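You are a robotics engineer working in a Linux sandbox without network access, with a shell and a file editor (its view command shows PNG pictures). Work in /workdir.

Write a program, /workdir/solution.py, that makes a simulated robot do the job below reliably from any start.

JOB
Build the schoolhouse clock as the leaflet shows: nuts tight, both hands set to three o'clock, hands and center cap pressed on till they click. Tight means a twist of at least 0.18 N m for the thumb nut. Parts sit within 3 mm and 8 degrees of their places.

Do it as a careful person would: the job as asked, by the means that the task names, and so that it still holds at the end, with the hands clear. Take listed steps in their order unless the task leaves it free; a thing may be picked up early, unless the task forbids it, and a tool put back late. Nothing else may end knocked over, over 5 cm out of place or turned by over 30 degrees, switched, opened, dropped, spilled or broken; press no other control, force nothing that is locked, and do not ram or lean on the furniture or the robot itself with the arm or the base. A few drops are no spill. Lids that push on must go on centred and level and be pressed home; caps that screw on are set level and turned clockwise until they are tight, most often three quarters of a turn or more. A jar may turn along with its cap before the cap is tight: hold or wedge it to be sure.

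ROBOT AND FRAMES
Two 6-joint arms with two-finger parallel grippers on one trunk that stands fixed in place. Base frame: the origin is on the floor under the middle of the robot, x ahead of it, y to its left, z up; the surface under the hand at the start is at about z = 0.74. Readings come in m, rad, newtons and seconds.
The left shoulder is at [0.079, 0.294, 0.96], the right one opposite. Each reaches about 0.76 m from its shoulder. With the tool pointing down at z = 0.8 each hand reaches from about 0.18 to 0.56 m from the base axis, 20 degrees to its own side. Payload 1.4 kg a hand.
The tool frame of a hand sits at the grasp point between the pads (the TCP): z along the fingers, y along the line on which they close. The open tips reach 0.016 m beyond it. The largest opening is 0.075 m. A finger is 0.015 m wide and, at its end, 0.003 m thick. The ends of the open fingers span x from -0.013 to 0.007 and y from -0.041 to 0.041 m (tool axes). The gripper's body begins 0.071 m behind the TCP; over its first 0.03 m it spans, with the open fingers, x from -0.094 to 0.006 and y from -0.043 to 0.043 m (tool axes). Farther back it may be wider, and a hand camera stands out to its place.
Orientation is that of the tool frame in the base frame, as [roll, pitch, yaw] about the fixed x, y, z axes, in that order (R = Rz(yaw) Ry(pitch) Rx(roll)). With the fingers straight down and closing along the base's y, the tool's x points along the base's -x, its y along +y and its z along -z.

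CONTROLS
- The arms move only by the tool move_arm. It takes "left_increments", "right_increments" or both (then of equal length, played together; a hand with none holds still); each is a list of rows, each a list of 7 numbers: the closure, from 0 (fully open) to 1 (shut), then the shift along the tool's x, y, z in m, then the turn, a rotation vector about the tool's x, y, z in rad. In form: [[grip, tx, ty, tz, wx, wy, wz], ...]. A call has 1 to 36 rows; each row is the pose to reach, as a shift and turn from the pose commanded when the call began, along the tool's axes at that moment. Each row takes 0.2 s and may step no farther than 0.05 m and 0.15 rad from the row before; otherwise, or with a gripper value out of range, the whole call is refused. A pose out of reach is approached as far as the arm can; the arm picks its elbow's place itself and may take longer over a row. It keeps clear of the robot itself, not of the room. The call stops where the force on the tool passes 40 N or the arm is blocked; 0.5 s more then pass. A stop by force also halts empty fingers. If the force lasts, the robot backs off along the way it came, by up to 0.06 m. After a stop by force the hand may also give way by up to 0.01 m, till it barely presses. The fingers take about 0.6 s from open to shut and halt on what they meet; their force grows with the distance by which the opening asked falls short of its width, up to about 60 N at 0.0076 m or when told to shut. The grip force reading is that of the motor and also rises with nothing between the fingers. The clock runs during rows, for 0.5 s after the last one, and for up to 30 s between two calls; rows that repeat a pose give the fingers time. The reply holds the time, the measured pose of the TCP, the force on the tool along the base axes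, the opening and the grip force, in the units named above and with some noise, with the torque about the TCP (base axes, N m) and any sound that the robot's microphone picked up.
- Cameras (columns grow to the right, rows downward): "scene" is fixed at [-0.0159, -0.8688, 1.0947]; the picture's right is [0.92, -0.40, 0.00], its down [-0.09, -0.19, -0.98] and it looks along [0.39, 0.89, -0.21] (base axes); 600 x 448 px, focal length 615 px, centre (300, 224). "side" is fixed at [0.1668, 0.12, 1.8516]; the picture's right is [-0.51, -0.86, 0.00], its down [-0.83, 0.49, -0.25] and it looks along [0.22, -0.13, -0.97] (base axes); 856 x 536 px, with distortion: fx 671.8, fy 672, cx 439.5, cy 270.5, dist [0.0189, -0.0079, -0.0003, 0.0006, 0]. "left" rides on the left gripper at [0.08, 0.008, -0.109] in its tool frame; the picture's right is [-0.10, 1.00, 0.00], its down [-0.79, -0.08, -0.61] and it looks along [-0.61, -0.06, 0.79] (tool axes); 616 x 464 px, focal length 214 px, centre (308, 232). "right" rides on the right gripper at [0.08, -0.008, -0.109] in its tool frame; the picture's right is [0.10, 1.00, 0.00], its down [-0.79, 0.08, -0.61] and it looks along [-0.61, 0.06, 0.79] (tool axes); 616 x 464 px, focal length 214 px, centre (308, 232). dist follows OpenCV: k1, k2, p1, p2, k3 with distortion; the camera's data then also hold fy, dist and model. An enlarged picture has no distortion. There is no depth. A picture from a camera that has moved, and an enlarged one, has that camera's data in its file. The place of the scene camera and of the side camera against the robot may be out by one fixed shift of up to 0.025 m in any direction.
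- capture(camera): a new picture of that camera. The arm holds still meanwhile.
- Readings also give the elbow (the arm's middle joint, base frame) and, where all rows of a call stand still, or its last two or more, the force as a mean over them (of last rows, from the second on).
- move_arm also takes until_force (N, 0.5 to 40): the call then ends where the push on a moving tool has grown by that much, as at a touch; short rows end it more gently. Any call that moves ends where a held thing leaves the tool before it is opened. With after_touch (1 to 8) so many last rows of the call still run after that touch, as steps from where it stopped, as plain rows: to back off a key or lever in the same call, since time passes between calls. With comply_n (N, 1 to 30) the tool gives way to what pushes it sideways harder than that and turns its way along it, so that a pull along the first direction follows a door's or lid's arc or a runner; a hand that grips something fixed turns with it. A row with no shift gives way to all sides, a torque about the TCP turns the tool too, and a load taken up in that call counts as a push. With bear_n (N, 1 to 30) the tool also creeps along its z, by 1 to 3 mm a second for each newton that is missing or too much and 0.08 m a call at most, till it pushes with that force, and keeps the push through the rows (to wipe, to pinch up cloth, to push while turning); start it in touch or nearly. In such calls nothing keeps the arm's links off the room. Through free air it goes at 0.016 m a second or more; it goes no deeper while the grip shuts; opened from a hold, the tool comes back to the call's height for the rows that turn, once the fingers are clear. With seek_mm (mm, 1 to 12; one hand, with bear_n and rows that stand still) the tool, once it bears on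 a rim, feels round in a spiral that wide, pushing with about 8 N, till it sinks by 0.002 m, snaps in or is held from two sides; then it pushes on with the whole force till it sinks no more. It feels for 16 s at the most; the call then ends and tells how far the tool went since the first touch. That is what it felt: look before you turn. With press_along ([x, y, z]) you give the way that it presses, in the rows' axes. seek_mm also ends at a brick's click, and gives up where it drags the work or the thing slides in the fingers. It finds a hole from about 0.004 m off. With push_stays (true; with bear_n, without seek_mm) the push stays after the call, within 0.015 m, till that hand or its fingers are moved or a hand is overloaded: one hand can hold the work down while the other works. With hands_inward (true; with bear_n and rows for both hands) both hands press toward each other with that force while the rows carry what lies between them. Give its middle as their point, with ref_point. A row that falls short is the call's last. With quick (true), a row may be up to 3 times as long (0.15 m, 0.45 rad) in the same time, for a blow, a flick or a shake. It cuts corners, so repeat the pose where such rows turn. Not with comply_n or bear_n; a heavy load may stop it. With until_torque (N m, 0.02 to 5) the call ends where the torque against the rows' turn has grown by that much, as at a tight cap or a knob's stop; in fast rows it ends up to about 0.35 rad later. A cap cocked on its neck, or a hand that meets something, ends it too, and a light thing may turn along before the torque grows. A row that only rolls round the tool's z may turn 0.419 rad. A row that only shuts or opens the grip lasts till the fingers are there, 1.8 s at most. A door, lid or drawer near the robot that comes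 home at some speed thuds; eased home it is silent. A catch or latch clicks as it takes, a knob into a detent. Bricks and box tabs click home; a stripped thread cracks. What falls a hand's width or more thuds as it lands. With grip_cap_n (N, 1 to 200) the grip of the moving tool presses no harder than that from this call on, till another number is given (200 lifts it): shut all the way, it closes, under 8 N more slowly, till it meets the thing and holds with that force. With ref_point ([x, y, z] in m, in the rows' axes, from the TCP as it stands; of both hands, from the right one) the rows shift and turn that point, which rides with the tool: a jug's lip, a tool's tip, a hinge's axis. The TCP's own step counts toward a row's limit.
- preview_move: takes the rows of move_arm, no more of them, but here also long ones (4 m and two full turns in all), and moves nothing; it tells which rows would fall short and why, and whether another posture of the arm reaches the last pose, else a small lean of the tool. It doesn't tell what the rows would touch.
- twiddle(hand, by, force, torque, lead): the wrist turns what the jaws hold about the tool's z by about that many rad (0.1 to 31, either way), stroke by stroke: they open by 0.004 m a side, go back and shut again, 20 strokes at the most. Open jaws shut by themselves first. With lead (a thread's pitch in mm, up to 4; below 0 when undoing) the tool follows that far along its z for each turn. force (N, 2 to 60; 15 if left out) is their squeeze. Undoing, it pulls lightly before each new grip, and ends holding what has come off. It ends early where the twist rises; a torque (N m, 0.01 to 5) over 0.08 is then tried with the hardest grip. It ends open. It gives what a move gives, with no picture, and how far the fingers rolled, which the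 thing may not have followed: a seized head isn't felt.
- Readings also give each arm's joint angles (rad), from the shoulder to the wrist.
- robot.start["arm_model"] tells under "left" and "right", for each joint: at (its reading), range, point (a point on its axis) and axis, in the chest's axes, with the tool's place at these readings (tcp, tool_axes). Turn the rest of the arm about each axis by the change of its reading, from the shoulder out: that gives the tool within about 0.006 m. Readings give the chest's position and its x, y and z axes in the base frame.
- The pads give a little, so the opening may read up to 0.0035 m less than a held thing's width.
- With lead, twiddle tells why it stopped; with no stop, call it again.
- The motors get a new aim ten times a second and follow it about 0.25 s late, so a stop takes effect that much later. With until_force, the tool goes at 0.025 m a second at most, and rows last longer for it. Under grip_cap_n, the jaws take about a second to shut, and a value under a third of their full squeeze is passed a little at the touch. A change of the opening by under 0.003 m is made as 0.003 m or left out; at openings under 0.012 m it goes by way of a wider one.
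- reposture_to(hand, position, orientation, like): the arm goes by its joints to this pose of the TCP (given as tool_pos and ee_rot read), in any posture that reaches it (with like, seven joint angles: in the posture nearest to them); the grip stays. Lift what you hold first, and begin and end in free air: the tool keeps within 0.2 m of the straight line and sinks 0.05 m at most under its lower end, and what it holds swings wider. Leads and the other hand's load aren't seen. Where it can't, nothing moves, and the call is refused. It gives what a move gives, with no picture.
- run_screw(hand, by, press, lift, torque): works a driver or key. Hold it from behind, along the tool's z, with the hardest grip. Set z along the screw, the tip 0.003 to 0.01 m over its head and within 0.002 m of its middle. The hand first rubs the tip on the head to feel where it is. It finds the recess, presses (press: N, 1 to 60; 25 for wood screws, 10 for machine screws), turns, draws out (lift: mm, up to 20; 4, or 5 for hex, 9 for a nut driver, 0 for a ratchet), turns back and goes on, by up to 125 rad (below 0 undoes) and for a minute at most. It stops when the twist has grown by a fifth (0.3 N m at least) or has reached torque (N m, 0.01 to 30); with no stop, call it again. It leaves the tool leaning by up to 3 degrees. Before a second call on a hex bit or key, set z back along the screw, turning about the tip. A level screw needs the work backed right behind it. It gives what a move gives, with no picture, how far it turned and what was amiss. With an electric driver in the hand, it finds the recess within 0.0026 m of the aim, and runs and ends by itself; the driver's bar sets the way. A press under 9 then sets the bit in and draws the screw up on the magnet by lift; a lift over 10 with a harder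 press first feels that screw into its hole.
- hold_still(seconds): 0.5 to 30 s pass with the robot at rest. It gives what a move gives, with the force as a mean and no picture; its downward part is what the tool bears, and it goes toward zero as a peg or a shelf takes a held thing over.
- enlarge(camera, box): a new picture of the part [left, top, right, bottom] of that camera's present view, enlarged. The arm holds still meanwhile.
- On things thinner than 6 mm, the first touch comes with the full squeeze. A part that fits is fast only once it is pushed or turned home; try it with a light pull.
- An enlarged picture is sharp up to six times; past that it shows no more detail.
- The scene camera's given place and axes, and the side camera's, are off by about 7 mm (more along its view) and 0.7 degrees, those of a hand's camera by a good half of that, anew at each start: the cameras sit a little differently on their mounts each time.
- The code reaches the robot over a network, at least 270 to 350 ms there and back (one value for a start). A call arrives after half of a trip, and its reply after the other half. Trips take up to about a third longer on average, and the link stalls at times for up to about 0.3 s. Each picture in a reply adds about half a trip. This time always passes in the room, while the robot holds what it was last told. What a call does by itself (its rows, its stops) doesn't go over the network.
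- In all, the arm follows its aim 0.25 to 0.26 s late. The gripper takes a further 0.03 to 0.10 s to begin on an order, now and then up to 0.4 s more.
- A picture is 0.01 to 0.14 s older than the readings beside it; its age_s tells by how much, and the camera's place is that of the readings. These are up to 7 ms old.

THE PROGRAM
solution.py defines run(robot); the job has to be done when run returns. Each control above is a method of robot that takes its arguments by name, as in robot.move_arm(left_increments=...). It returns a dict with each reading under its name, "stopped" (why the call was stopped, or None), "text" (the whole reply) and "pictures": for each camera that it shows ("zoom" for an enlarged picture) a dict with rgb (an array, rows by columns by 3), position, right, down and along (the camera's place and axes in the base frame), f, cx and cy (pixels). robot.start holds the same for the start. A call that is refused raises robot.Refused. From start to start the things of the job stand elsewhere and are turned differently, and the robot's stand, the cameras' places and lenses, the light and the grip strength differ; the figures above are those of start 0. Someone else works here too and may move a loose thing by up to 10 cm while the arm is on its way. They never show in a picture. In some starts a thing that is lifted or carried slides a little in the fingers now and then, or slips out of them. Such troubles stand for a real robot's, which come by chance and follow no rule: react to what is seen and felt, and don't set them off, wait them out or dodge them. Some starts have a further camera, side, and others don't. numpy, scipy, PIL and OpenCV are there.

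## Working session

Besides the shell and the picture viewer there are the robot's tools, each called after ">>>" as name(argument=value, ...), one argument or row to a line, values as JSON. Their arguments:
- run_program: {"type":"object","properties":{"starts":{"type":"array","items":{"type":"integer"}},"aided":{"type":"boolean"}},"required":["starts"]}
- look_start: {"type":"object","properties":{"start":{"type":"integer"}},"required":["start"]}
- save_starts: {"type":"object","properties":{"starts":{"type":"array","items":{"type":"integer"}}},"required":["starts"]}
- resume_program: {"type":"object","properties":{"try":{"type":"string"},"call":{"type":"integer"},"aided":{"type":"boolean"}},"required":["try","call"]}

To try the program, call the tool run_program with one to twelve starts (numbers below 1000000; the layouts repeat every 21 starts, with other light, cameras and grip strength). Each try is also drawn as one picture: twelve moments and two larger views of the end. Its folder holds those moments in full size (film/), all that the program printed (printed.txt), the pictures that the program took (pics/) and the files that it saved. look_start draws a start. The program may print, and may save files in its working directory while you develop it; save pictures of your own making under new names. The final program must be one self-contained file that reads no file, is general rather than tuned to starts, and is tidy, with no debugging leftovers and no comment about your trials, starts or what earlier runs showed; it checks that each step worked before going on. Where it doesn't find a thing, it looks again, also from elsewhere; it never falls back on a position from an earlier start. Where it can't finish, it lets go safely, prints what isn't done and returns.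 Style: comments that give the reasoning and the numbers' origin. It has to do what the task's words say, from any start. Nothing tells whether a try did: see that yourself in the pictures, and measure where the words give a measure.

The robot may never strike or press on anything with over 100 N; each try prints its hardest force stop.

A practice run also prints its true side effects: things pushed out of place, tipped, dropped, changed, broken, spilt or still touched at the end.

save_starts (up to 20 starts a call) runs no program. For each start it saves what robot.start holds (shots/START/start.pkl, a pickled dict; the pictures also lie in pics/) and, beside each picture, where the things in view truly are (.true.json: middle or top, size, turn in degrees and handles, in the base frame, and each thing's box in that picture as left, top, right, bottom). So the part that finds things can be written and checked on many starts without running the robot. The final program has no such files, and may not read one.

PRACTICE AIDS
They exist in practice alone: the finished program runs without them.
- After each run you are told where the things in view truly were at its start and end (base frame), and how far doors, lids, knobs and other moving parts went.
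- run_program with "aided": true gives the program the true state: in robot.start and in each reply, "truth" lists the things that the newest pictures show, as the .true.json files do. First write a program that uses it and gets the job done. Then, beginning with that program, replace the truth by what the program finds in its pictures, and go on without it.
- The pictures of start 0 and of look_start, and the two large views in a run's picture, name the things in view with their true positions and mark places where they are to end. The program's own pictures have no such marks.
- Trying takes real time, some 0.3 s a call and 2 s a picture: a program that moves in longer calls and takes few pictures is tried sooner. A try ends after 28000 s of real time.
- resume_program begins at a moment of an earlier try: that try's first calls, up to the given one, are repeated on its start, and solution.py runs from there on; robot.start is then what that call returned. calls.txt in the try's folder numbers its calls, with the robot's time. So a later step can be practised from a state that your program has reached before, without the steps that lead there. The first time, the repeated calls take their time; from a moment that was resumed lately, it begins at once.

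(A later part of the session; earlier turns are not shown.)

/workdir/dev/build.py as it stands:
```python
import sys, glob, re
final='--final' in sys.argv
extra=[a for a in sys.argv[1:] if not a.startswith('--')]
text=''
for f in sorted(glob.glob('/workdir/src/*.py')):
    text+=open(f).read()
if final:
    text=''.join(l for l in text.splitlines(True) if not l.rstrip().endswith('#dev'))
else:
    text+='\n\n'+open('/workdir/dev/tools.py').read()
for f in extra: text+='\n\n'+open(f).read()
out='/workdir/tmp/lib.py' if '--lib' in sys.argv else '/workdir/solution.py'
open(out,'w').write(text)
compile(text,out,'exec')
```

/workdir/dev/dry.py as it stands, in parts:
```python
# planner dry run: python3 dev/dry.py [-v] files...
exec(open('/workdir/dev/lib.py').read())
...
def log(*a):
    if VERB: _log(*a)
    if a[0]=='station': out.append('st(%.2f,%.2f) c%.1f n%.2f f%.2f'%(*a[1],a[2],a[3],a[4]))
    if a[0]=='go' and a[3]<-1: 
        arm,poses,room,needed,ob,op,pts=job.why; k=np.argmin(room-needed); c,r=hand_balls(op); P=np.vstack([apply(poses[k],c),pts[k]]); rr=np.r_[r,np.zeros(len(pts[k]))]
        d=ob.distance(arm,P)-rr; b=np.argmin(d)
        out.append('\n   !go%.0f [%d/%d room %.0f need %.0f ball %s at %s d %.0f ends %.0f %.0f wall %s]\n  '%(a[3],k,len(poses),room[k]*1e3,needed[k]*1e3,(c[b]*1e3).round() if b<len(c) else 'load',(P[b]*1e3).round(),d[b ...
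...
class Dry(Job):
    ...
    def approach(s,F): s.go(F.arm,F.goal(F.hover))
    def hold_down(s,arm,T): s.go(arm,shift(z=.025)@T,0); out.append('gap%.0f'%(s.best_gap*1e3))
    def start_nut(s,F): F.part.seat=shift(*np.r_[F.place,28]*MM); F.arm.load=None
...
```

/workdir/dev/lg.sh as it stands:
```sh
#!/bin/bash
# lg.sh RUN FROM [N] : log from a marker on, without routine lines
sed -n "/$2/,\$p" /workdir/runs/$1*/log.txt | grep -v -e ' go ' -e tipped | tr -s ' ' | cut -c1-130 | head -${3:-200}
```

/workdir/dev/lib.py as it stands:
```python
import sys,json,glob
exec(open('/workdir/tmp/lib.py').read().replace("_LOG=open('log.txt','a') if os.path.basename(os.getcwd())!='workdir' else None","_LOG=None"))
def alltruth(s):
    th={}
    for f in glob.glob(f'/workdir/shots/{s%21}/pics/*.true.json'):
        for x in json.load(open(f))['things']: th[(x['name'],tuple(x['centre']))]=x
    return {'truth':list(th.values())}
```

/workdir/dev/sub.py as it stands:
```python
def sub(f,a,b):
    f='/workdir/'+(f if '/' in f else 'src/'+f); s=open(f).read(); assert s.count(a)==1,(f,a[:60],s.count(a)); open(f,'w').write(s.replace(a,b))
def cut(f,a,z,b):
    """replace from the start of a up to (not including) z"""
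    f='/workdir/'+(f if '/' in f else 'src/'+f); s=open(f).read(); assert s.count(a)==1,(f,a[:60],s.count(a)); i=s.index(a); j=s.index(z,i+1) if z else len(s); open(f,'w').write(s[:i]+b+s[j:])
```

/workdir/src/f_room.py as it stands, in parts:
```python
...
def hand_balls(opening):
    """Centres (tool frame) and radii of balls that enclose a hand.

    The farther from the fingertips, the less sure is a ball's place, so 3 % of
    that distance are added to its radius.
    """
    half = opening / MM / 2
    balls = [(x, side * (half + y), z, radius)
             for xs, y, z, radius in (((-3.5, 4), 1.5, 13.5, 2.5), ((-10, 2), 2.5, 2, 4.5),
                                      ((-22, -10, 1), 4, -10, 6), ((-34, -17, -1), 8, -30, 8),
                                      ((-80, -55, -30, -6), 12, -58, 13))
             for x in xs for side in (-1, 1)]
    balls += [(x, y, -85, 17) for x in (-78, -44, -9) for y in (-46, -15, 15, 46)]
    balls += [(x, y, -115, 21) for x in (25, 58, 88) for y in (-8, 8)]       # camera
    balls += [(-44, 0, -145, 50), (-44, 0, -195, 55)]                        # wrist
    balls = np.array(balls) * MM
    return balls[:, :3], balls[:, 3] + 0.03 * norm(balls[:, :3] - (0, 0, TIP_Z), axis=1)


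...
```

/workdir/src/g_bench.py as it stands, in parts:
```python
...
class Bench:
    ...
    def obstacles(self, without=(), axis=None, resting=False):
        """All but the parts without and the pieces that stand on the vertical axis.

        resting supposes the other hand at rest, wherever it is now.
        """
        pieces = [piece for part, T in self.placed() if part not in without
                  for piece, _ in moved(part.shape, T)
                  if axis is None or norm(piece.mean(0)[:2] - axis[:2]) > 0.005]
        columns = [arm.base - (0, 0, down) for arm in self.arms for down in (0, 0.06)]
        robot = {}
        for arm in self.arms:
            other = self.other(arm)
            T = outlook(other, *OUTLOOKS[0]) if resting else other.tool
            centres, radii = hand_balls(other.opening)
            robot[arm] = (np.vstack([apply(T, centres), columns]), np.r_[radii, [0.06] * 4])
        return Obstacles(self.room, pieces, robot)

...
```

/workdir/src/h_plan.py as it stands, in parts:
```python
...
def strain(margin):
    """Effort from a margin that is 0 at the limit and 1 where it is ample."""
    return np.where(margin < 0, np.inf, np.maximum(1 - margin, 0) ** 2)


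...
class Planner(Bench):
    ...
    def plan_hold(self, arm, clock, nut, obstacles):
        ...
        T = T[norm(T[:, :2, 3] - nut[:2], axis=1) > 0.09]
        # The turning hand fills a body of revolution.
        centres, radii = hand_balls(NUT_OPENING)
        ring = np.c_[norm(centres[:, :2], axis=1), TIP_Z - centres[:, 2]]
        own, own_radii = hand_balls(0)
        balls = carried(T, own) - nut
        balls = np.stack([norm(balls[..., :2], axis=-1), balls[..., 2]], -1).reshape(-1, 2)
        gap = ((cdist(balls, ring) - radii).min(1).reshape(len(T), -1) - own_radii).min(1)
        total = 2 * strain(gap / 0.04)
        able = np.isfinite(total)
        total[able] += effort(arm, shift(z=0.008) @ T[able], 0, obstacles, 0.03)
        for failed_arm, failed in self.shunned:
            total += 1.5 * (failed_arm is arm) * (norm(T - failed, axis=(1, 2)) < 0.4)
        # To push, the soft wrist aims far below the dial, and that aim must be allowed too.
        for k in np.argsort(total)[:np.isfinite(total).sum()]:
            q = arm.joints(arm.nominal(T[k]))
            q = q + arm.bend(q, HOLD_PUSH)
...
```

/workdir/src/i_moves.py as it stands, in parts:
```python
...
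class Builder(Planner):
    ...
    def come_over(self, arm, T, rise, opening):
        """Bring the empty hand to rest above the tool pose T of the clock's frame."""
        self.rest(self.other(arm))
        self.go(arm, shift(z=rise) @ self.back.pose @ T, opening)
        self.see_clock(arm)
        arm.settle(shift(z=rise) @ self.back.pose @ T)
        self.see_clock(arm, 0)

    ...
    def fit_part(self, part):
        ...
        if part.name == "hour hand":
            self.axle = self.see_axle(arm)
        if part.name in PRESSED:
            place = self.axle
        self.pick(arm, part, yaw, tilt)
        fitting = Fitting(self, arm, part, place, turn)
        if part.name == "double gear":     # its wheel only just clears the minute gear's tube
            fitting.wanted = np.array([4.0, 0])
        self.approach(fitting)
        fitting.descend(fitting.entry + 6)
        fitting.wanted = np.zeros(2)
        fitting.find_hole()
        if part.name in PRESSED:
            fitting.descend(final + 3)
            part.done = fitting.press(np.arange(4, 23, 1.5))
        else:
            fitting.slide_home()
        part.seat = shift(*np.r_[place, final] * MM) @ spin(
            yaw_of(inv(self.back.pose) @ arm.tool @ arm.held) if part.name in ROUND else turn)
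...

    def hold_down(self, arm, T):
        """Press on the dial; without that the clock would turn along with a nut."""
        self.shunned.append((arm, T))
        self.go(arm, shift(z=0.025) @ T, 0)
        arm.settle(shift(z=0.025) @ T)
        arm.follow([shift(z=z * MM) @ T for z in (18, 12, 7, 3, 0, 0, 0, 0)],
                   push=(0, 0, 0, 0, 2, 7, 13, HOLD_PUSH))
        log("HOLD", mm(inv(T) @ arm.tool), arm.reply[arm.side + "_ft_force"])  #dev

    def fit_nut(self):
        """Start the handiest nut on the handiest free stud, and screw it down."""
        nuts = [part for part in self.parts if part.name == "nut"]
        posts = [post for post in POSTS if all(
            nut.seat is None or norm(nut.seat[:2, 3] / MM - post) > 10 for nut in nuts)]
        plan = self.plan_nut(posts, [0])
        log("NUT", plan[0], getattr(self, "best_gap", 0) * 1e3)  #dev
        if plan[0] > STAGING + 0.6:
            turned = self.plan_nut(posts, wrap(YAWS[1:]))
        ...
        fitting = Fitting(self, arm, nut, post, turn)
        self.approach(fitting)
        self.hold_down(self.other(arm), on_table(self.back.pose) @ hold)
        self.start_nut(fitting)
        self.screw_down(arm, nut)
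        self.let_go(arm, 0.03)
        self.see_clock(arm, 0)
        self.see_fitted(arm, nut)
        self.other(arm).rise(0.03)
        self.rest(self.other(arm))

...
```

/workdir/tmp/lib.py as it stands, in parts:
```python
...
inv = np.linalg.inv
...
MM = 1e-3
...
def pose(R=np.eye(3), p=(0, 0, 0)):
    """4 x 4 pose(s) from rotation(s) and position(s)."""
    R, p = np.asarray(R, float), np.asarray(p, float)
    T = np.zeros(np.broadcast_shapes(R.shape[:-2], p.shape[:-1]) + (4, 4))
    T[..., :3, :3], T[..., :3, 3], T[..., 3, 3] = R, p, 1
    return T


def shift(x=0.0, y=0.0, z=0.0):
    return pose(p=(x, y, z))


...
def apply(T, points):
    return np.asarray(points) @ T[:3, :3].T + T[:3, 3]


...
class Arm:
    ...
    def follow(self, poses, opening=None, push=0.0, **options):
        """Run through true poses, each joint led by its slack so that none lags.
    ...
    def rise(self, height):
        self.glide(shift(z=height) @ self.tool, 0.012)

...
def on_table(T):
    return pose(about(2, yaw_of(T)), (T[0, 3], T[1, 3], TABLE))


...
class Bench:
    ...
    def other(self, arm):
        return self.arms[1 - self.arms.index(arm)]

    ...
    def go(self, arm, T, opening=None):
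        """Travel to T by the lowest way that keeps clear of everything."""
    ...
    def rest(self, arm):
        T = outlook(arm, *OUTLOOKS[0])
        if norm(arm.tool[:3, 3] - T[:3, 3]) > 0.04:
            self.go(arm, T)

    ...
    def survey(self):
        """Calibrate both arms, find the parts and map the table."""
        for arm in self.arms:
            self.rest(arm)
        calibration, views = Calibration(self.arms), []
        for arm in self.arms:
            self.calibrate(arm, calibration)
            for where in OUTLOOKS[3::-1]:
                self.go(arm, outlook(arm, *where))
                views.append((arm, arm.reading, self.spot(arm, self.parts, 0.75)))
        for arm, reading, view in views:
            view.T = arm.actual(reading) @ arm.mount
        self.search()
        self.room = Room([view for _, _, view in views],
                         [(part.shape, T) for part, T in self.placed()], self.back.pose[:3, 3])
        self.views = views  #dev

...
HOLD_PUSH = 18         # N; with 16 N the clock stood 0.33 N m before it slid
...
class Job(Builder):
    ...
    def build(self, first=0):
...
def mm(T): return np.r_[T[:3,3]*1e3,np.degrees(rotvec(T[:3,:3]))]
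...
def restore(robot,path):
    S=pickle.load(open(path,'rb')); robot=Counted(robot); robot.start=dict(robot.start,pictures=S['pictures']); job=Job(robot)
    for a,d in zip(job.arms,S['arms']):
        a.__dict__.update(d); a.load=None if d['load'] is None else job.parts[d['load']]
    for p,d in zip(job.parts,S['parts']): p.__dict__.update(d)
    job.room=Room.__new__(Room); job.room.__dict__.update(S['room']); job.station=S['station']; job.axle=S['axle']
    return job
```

```bash
cd /workdir; PYTHONPATH=dev python3 - <<'E'
from sub import *
cut('i_moves.py','    def hold_down(','    def fit_nut(','''    def hold_down(self, arm, T):
        """Press on the dial at T (clock frame); else the clock would turn along with a nut."""
        self.shunned.append((arm, self.back.pose @ T))
        self.come_over(arm, T, 0.025, 0)
        T = self.back.pose @ T
        arm.follow([shift(z=z * MM) @ T for z in (18, 12, 7, 3, 0, 0, 0, 0)],
                   push=(0, 0, 0, 0, 2, 7, 13, HOLD_PUSH))
        log("HOLD", mm(inv(T) @ arm.tool), arm.reply[arm.side + "_ft_force"])  #dev

''')
sub('i_moves.py','''        self.approach(fitting)
        self.hold_down(self.other(arm), on_table(self.back.pose) @ hold)
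''','''        self.hold_down(self.other(arm), hold)
        self.approach(fitting)
''')
sub('i_moves.py','''        self.other(arm).rise(0.03)
        self.rest(self.other(arm))''','''        self.rest(arm)
        self.other(arm).rise(0.03)''')
sub('dev/dry.py',"def hold_down(s,arm,T): s.go(arm,shift(z=.025)@T,0)","def hold_down(s,arm,T): s.rest(s.other(arm)); s.go(arm,shift(z=.025)@s.back.pose@T,0)")
sub('dev/dry.py',"a[3]<-1:","a[3]<-6:")
E
cat > dev/res.sh <<'E'
#!/bin/bash
# res.sh RUN K : build a program that resumes at checkpoint K
cd /workdir; d=$(ls -d runs/$1*|head -1)
cat > tmp/res.py <<P
def run(robot):
    job=restore(robot,'/workdir/$d/cp$2.pkl')
    try: job.build($2)
    except Trouble as t: print('Not done:',t)
P
python3 dev/build.py tmp/res.py $3; grep "===== $2 " $d/log.txt
E
chmod +x dev/res.sh; python3 dev/build.py --lib; python3 dev/dry.py runs/030_start3/cp-1.pkl runs/029*3/cp-1.pkl runs/025_start[246]/bench.pkl; dev/res.sh 030_start12 6
```

```text
030_start3 st(0.40,0.10) c0.2 n0.39 f0.52 B:L0> mg:L6 dg:R4 hg:R4 D:L0 
   !go-8 [2/30 room 12 need 20 ball [ -44.    0. -195.] at [ 549.  386. 1023.] d 12 ends 13 24 wall [-0.72  0.44]]
   n:L0 gap29 n:R0> n:L0 gap24 n:L4> n:L0 gap19 hh:R7> hh:L0 mh:L0 c:L0 3s
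029_start3 st(0.40,0.10) c0.2 n0.39 f0.52 B:L0> mg:L6 dg:L6 hg:R4 D:L2 n:L0 gap43 n:R0 gap30 TURN59 n:L4> n:R0 gap37 hh:R7> hh:L0 mh:L0 c:L0 3s
025_start2 st(0.41,0.11) c1.1 n0.39 f0.53 mg:L0> n:L0> hh:L0> B:L0> mg:L0 dg:L7 hg:L6 D:L0 n:L0 gap37 TURN59 n:L0 gap41 n:R6> n:R0 gap28 hh:L0 mh:L0 c:R6> c:L0 5s
025_start4 st(0.41,0.12) c0.7 n0.39 f0.54 n:L0> B:L0> mg:R6 dg:L6 hg:L6 D:L0 n:L0 gap39 n:R0 gap25 n:L0 gap34 hh:L7> hh:L0 mh:L2> mh:L0 c:R8> c:L0 3s
 783.3 ===== 6 calls 431 cpu 13
```

>>> resume_program(
  try="030_start12",
  call=431,
)

```text
start 12: the program ran to its end; ended at 831 s after 23 calls; force stops 0; side effects: clock nut is still touched; picture: runs/032_start12/film.png
truly, at the start (base frame, m): clock back middle [0.46, 0.066, 0.77], turned 85.0 degrees; minute gear middle [0.31, 0.107, 0.763], turned 84.0 degrees; double gear middle [0.26, 0.011, 0.747], turned 131.0 degrees; hour gear middle [0.527, -0.179, 0.755], turned -43.0 degrees; clock dial middle [0.403, 0.308, 0.746], turned 20.0 degrees; thumb nut middle [0.342, -0.076, 0.745], turned 39.0 degrees; thumb nut middle [0.564, -0.07, 0.745], turned 64.0 degrees; thumb nut middle [0.377, -0.19, 0.745], turned 69.0 degrees; short hour hand middle [0.284, -0.204, 0.744], turned 65.0 degrees; long minute hand middle [0.244, 0.332, 0.744], turned 4.0 degrees; center cap middle [0.507, -0.267, 0.745], turned 36.0 degrees; blue bead middle [0.315, -0.266, 0.748], turned -90.0 degrees; yellow bead middle [0.381, -0.266, 0.748], turned -90.0 degrees; red bead middle [0.447, -0.266, 0.748], turned -90.0 degrees; yellow bead middle [0.315, -0.332, 0.748], turned -90.0 degrees; blue bead middle [0.381, -0.332, 0.748], turned -90.0 degrees
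truly, at the end (base frame, m): clock back middle [0.383, 0.058, 0.77], turned 99.0 degrees; minute gear middle [0.404, 0.061, 0.771], turned -180.0 degrees; double gear middle [0.399, 0.092, 0.755], turned -109.0 degrees; hour gear middle [0.403, 0.06, 0.77], turned 59.0 degrees; clock dial middle [0.384, 0.057, 0.77], turned 99.0 degrees; thumb nut middle [0.321, 0.048, 0.773], turned 80.0 degrees; thumb nut middle [0.317, 0.167, 0.822], turned 92.0 degrees; thumb nut middle [0.469, 0.013, 0.773], turned 133.0 degrees; short hour hand middle [0.284, -0.204, 0.744], turned 65.0 degrees; long minute hand middle [0.244, 0.332, 0.744], turned 4.0 degrees; center cap middle [0.507, -0.267, 0.745], turned 36.0 degrees; leaflet middle [0.718, 0.038, 0.873], turned -91.0 degrees; blue bead middle [0.315, -0.266, 0.748], turned -90.0 degrees; yellow bead middle [0.381, -0.266, 0.748], turned -90.0 degrees
Not done: the right arm fell short
```

```bash
cd /workdir; tail -8 runs/032*/log.txt | tr -s ' '| cut -c1-150; tail -1 runs/032*/play.txt | tr ';' '\n' | grep -v -e chest -e torque -e grip -e elbow
```

```text
 814.0 go right 1 3.43 [555.52 -65.81 791.27 -38.86 152.73 7.88]
 818.7 locate nut 0.917 [557.88 -62.49 738.39 -0.03 0.02 -0.31] moved [-0.57 1.73 -1.61]
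 821.1 locate nut 0.928 [558.59 -64.22 738.72 -0.07 -0.03 -2.93] moved [ 0.71 -1.73 0.33]
 823.5 close in [-1.31 -0.71 -0.13]
 824.7 grip nut 24.6
 826.1 load nut 0.871 24.6 change [-0.26 -0.03 0.62 -0.02 0.02 0.79] in tool [ 3.24 0.11 19.78]
 826.1 PUT nut [288. 180. 740. 0. 0. 28.55]
 826.1 go right 3 2.96 [285.69 176.03 784.51 -78.06 139.23 15.54]
 830.7 play right n=22 {} | time_s: 830.7 
 left_tool_pos: [0.2337, 0.2959, 0.9993] 
 left_ee_rot: [-3.131, 0.03, -3.121] 
 left_ft_force: [1.4, -0.7, 0.9] 
 left_joint angles: [0.007, -0.232, 0.0, 1.948, 1.396, 1.562, 0.028] 
 right_tool_pos: [0.3134, 0.1708, 0.8425] 
 right_ee_rot: [-3.122, 0.408, -2.213] 
 right_ft_force: [2.9, 5.8, 0.7] 
 right_joint angles: [1.091, 0.929, 0.0, 1.031, 0.78, 1.653, 0.148] 
 right hand out of reach, approached as far as the arm can: row 16 (row 16: the arm would meet the other arm
 short by 0.008 m and 0.017 rad) 
 right joints allow a turn about the tool's z of: [1.92, 0.0] 
```

```bash
cd /workdir; PYTHONPATH=dev python3 - <<'E'
from sub import *
sub('f_room.py','''    balls += [(-44, 0, -145, 50), (-44, 0, -195, 55)]                        # wrist''','''    balls += [(-44, 0, -145, 50), (-44, 0, -195, 55), (-44, 0, -240, 52)]    # wrist''')
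sub('g_bench.py','''            robot[arm] = (np.vstack([apply(T, centres), columns]), np.r_[radii, [0.06] * 4])''','''            # The robot refuses to bring its arms closer than about 25 mm.
            robot[arm] = (np.vstack([apply(T, centres), columns]), np.r_[radii + 0.025, [0.06] * 4])''')
sub('h_plan.py','total = 2 * strain(gap / 0.04)','total = 2 * strain((gap - 0.008) / 0.035)')
E
python3 dev/build.py --lib; python3 dev/dry.py runs/030_start*/cp-1.pkl runs/029*3/cp-1.pkl runs/025_start[0246]/bench.pkl; dev/res.sh 030_start12 6
```

```text
030_start12 st(0.40,0.06) c0.3 n0.41 f0.49 mg:L0> B:L0> mg:L0 dg:L0 hg:R2 D:L0 n:L0 gap43 n:R0 gap30 TURN119 n:R4> n:L0 gap39 hh:R0 mh:L4> mh:L0 c:R0 4s
030_start3 st(0.40,0.10) c0.2 n0.39 f0.52 B:L0> mg:L6 dg:R4 hg:R4 D:L0 
   !go-8 [2/30 room 12 need 20 ball [ -44.    0. -195.] at [ 549.  386. 1023.] d 12 ends 13 24 wall [-0.72  0.44]]
   n:L0 gap29 n:R0> n:L0 gap24 TURN-45 n:L4> n:R0 gap39 hh:R7> hh:L0 mh:L0 c:L0 5s
029_start3 st(0.40,0.10) c0.2 n0.39 f0.52 B:L0> mg:L6 dg:L6 hg:R4 D:L2 n:L0 gap43 n:R0 gap36 TURN59 n:L4> n:R0 gap37 hh:R7> hh:L0 mh:L0 c:L0 5s
025_start0 st(0.36,0.04) c0.8 n0.40 f0.45 dg:R0> n:L0> mh:L0> B:L0> mg:R0 dg:R0 hg:L6 D:L0 n:L0 gap18 TURN45 n:L0 gap43 n:R6> n:R0 gap32 hh:R4> hh:R0 mh:L0 c:R0 7s
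025_start2 st(0.41,0.11) c1.1 n0.39 f0.53 mg:L0> n:L0> hh:L0> B:L0> mg:L0 dg:L7 hg:L6 D:L0 n:L0 gap37 TURN59 n:L0 gap43 n:R6> n:R0 gap28 hh:L0 mh:L0 c:R6> c:L0 6s
025_start4 st(0.41,0.12) c0.7 n0.39 f0.54 n:L0> B:L0> mg:R6 dg:L6 hg:L6 D:L0 n:L0 gap39 n:L0 gap34 n:R0 gap25 
   !go-10 [13/32 room 10 need 20 ball [ 4. 24. 14.] at [429. 109. 791.] d 10 ends -2 17 wall [-0.72  0.45]]
   hh:L7 
   !go-11 [15/35 room 9 need 20 ball load at [503. 109. 785.] d 9 ends 13 25 wall [-0.72  0.45]]
  > hh:L0 mh:L2> mh:L0 c:R8> c:L0 4s
 783.3 ===== 6 calls 431 cpu 13
```

>>> resume_program(
  try="030_start12",
  call=431,
)

```text
start 12: the program ran to its end; ended at 1287 s after 268 calls; force stops 0; side effects: clock cap is still touched; picture: runs/033_start12/film.png
truly, at the start (base frame, m): clock back middle [0.46, 0.066, 0.77], turned 85.0 degrees; minute gear middle [0.31, 0.107, 0.763], turned 84.0 degrees; double gear middle [0.26, 0.011, 0.747], turned 131.0 degrees; hour gear middle [0.527, -0.179, 0.755], turned -43.0 degrees; clock dial middle [0.403, 0.308, 0.746], turned 20.0 degrees; thumb nut middle [0.342, -0.076, 0.745], turned 39.0 degrees; thumb nut middle [0.564, -0.07, 0.745], turned 64.0 degrees; thumb nut middle [0.377, -0.19, 0.745], turned 69.0 degrees; short hour hand middle [0.284, -0.204, 0.744], turned 65.0 degrees; long minute hand middle [0.244, 0.332, 0.744], turned 4.0 degrees; center cap middle [0.507, -0.267, 0.745], turned 36.0 degrees; blue bead middle [0.315, -0.266, 0.748], turned -90.0 degrees; yellow bead middle [0.381, -0.266, 0.748], turned -90.0 degrees; red bead middle [0.447, -0.266, 0.748], turned -90.0 degrees; yellow bead middle [0.315, -0.332, 0.748], turned -90.0 degrees; blue bead middle [0.381, -0.332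, 0.748], turned -90.0 degrees
truly, at the end (base frame, m): clock back middle [0.385, 0.052, 0.77], turned 114.0 degrees; minute gear middle [0.404, 0.061, 0.771], turned -165.0 degrees; double gear middle [0.391, 0.09, 0.755], turned -94.0 degrees; hour gear middle [0.404, 0.061, 0.77], turned 76.0 degrees; clock dial middle [0.386, 0.052, 0.77], turned 114.0 degrees; thumb nut middle [0.327, 0.027, 0.773], turned 95.0 degrees; thumb nut middle [0.433, 0.136, 0.773], turned 82.0 degrees; thumb nut middle [0.479, 0.032, 0.773], turned 148.0 degrees; short hour hand middle [0.398, 0.072, 0.781], turned 114.0 degrees; long minute hand middle [0.383, 0.051, 0.79], turned 114.0 degrees; center cap middle [0.476, -0.271, 0.933], turned 37.0 degrees; red bead middle [0.447, -0.266, 0.748], turned -90.0 degrees; red bead middle [0.447, -0.332, 0.748], turned -90.0 degrees; yellow bead middle [0.381, -0.266, 0.748], turned -90.0 degrees; blue bead middle [0.381, -0.332, 0.748], turned -90.0 degrees; blue bead middle [0.447, -0.398, 0.748], turned -90.0 degrees
Not done: the right arm fell short
```

```bash
cd /workdir; dev/lg.sh 033 '===== 7' 400 | grep -v -e 'close in' -e locate | cut -c1-110; tail -2 runs/033*/log.txt | tr -s ' '; tail -1 runs/033*/play.txt | tr ';' '\n' | grep -v -e chest -e torque -e grip -e elbow -e left_
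```

```text
1088.1 ===== 7 calls 145 cpu 5.41
1088.1 PLAN hour hand pick 0.0121 seat 7.72e-06 direct 0.261 staged inf
1098.4 clock 0.749 [396.24 65.29 742.27 0.08 -0.09 115.26]
1100.2 clock 0.758 [396.47 65.3 742.44 0.08 0.1 115.25]
1100.2 AXLE 0.398 [ 0.4 -0.35]
1100.2 PICK hour hand right 0.524 0
1113.8 grip hour hand 25.8
1115.3 load hour hand 1 25.8 change [ 0.37 0.31 -0.32 -0.01 0.02 -0. ] in tool [-0.86 0.08 18.85]
1122.0 clock 0.726 [396.77 65.64 742.83 0.05 -0.01 115.28]
1122.0 load hour hand 0.659 25.8 change [-0.22 -0.16 0.44 0. 0. -0.07] in tool [-0.59 0.05 18.41]
1126.5 at [ 0.72 -0.12] 66.4 0.000823 push 0 [3.9, 4.6, 0.4] 
1128.1 at [-0.14 2.33] 50.2 0.000384 push 0 [-3.3, -5.1, -1.2] 
1128.1 clock 0.72 [396.37 65.33 742.74 0.21 0.04 115.15]
1128.1 load hour hand 0.901 25.8 change [-0.13 -0.09 0.18 -0. 0.03 0.04] in tool [-0.43 0.04 18.23]
1131.5 at [-0.88 -1.18] 45 -0.00128 push 2 [-2.4, -2.5, 2.7] 
1133.9 at [-0.51 0.37] 39.5 0.00133 push 2 [2.0, 3.4, 0.2] 
1133.9 CAUGHT hour hand 2 [-0.51 0.37] in tool [0.25 0.57]
1135.1 at [1.01 1.31] 38.2 0.00132 push 4 [-0.8, -1.4, 3.7] 
1136.3 at [1.5 1.09] 38.2 0.0054 push 5.5 [3.5, 3.9, 6.1] 
1137.6 at [1.83 1.5 ] 37.7 0.00342 push 7 [2.9, 4.3, 8.0] 
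1138.8 at [1.75 1.5 ] 37.3 0.00311 push 8.5 [1.9, 2.3, 8.4] 
1140.1 at [0.3 1.69] 36.4 -0.00104 push 10 [-3.2, -4.2, 7.3] 
1141.3 at [0.79 1.87] 36.2 0.00116 push 11.5 [0.2, -1.3, 10.0] 
1142.5 at [0.64 2.05] 35.1 -0.000844 push 13 [-1.1, -1.8, 10.4] heard: snap
1147.4 clock 0.748 [396.46 64.6 742.72 0.12 0. 115.2 ]
1147.4 FITTED hour hand 0.993 [ 0.19 -0.13 1.75 -0.01 0.08 0.03]
1147.4 ===== 8 calls 183 cpu 6.31
1147.4 PLAN minute hand pick 0.225 seat 0.00274 direct inf staged 1.98
1147.4 PICK minute hand left 6.02 0.4
1173.1 grip minute hand 18.2
1174.5 load minute hand 0.977 18.2 change [ 0.64 -0.19 0.15 -0.02 -0.07 -0.82] in tool [ 4.53 -0.02 19.12]
1174.5 PUT minute hand [360. 270. 740. 0. 0. -11.04]
1186.5 load minute hand 0.839 18.2 change [-0.52 0.19 0.48 -0.02 -0.1 0.08] in tool [ 4.85 0.04 18.47]
1193.8 PLAN minute hand pick 0.000269 seat 0.00274 direct 0.425 staged inf
1193.8 PICK minute hand left 0.524 0
1203.1 grip minute hand 18.8
1204.5 load minute hand 1 18.8 change [ 0.88 0.39 0.01 -0. 0. -1.24] in tool [-2.54 -0.1 18.2 ]
1213.1 clock 0.79 [395.74 62.2 741.44 0.2 0.21 114.52]
1213.1 load minute hand 0.812 18.8 change [-0.01 -0.03 0. 0. -0. -0. ] in tool [-2.51 -0.13 18.19]
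1217.4 at [-0.03 1.98] 66.7 0.000487 push 0 [-0.6, 1.0, 0.2] 
1219.1 at [0.22 0.83] 61.2 0.000426 push 0 [-0.4, 1.0, -1.0] 
1219.1 clock 0.782 [395.97 62.85 742.07 0.03 0.38 114.66]
1219.1 load minute hand 0.837 18.8 change [-0.01 -0. 0.04 -0. 0. -0.01] in tool [-2.51 -0.13 18.15]
1223.0 at [-0.6 0.1] 53.6 -4.49e-05 push 2 [0.3, 0.1, 2.6] 
1225.4 at [-1.19 -0.43] 53.9 -3.42e-05 push 2 [1.7, -1.2, 5.2] 
1227.8 at [ 1.56 -0.1 ] 53.8 0.00384 push 2 [-1.1, 0.7, 3.3] 
1230.3 at [-0.33 -0.18] 53.7 -0.00202 push 2 [0.6, 0.2, 2.4] 
1230.3 clock 0.737 [395.51 62.07 741.51 0.09 0.41 114.56]
1230.3 load minute hand 0.702 18.8 change [-0.16 -0.02 0.15 0. -0. -0.08] in tool [-2.36 -0.06 18. ]
1234.2 at [1.41 0.11] 54.5 0.00229 push 2 [-1.0, 1.4, 2.6] 
1236.6 at [-0.49 -1.13] 54.3 -0.000696 push 2 [-1.4, 0.9, 3.8] 
1239.0 at [-0.91 -1.01] 54.2 -0.000846 push 2 [-2.2, 0.7, 3.3] 
1241.5 at [ 2.62 -0.33] 54.7 0.0021 push 2 [1.8, -2.3, 2.6] 
1241.5 clock 0.753 [395.66 62.31 741.75 0.04 0.48 114.64]
1241.5 load minute hand 0.812 18.8 change [ 0.03 -0.09 0.08 -0. 0.01 0.15] in tool [-2.33 -0.15 17.92]
1245.4 at [1.12 0.68] 48.2 0.00151 push 2 [-0.9, 1.1, -0.3] 
1245.4 CAUGHT minute hand 9 [1.12 0.68] in tool [-0. -1.31]
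1246.6 at [0.51 1.25] 47.3 -0.00149 push 4 [-0.3, 0.3, 3.0] 
1247.9 at [0.22 1.69] 47.1 -0.0014 push 5.5 [3.8, -2.6, 5.0] 
1249.2 at [1.4 1.45] 46.4 -0.000348 push 7 [-0.2, 1.3, 6.4] 
1250.4 at [0.78 1.51] 46.5 -0.00135 push 8.5 [0.4, 0.1, 8.1] 
1251.6 at [1.63 1.18] 46.1 -0.00136 push 10 [-0.9, 1.3, 8.4] 
1252.9 at [1.58 1.98] 46 -0.00137 push 11.5 [-0.8, 1.1, 9.8] 
1254.1 at [1.55 2.32] 45.6 -0.0014 push 13 [-1.9, 1.4, 10.9] 
1255.3 at [1.81 2.13] 45.1 -0.0004 push 14.5 [-2.5, 1.2, 11.4] 
1256.7 at [1.12 2.3 ] 45.1 -0.0024 push 16 [2.0, -1.1, 13.8] 
1257.9 at [1.52 2.33] 43.8 -0.00134 push 17.5 [-0.6, -0.4, 14.8] heard: snap
1262.8 clock 0.775 [395.21 62.33 741.73 0.03 0.49 114.61]
1262.8 FITTED minute hand 0.642 [-0.21 -0.44 0.92 0. 0.01 -0.1 ]
1262.8 ===== 9 calls 255 cpu 8.21
1262.8 PLAN cap pick 0.000511 seat 0.0528 direct 0.831 staged inf
1262.8 PICK cap right 0 0
1282.1 grip cap 15.7
1283.5 load cap 0.833 15.7 change [ 1.15 0.75 -0.76 -0. 0. 2.36] in tool [ 0.2 0.2 18.96]
1283.5 load cap 0.833 15.7 change [ 1.15 0.75 -0.76 -0. 0. 2.36] in tool [ 0.2 0.2 18.96]
1283.5 go right 3 -0.6 [395.58 63.14 838.69 176.79 -31.8 -0.64]
1287.0 play right n=36 {} | time_s: 1287.0 
 right_tool_pos: [0.4771, -0.2694, 0.9436] 
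 right_ee_rot: [-3.087, -0.002, 3.077] 
 right_ft_force: [2.2, -0.6, -0.2] 
 right_joint angles: [0.079, 0.84, 0.0, 0.784, 1.529, 1.623, 0.143] 
 right hand out of reach, approached as far as the arm can: row 8 (row 8: joint 4 at its end (1 is at the shoulder)
 short by 0.008 m and 0.0 rad) 
 right joints allow a turn about the tool's z of: [1.92, -2.269] 
```

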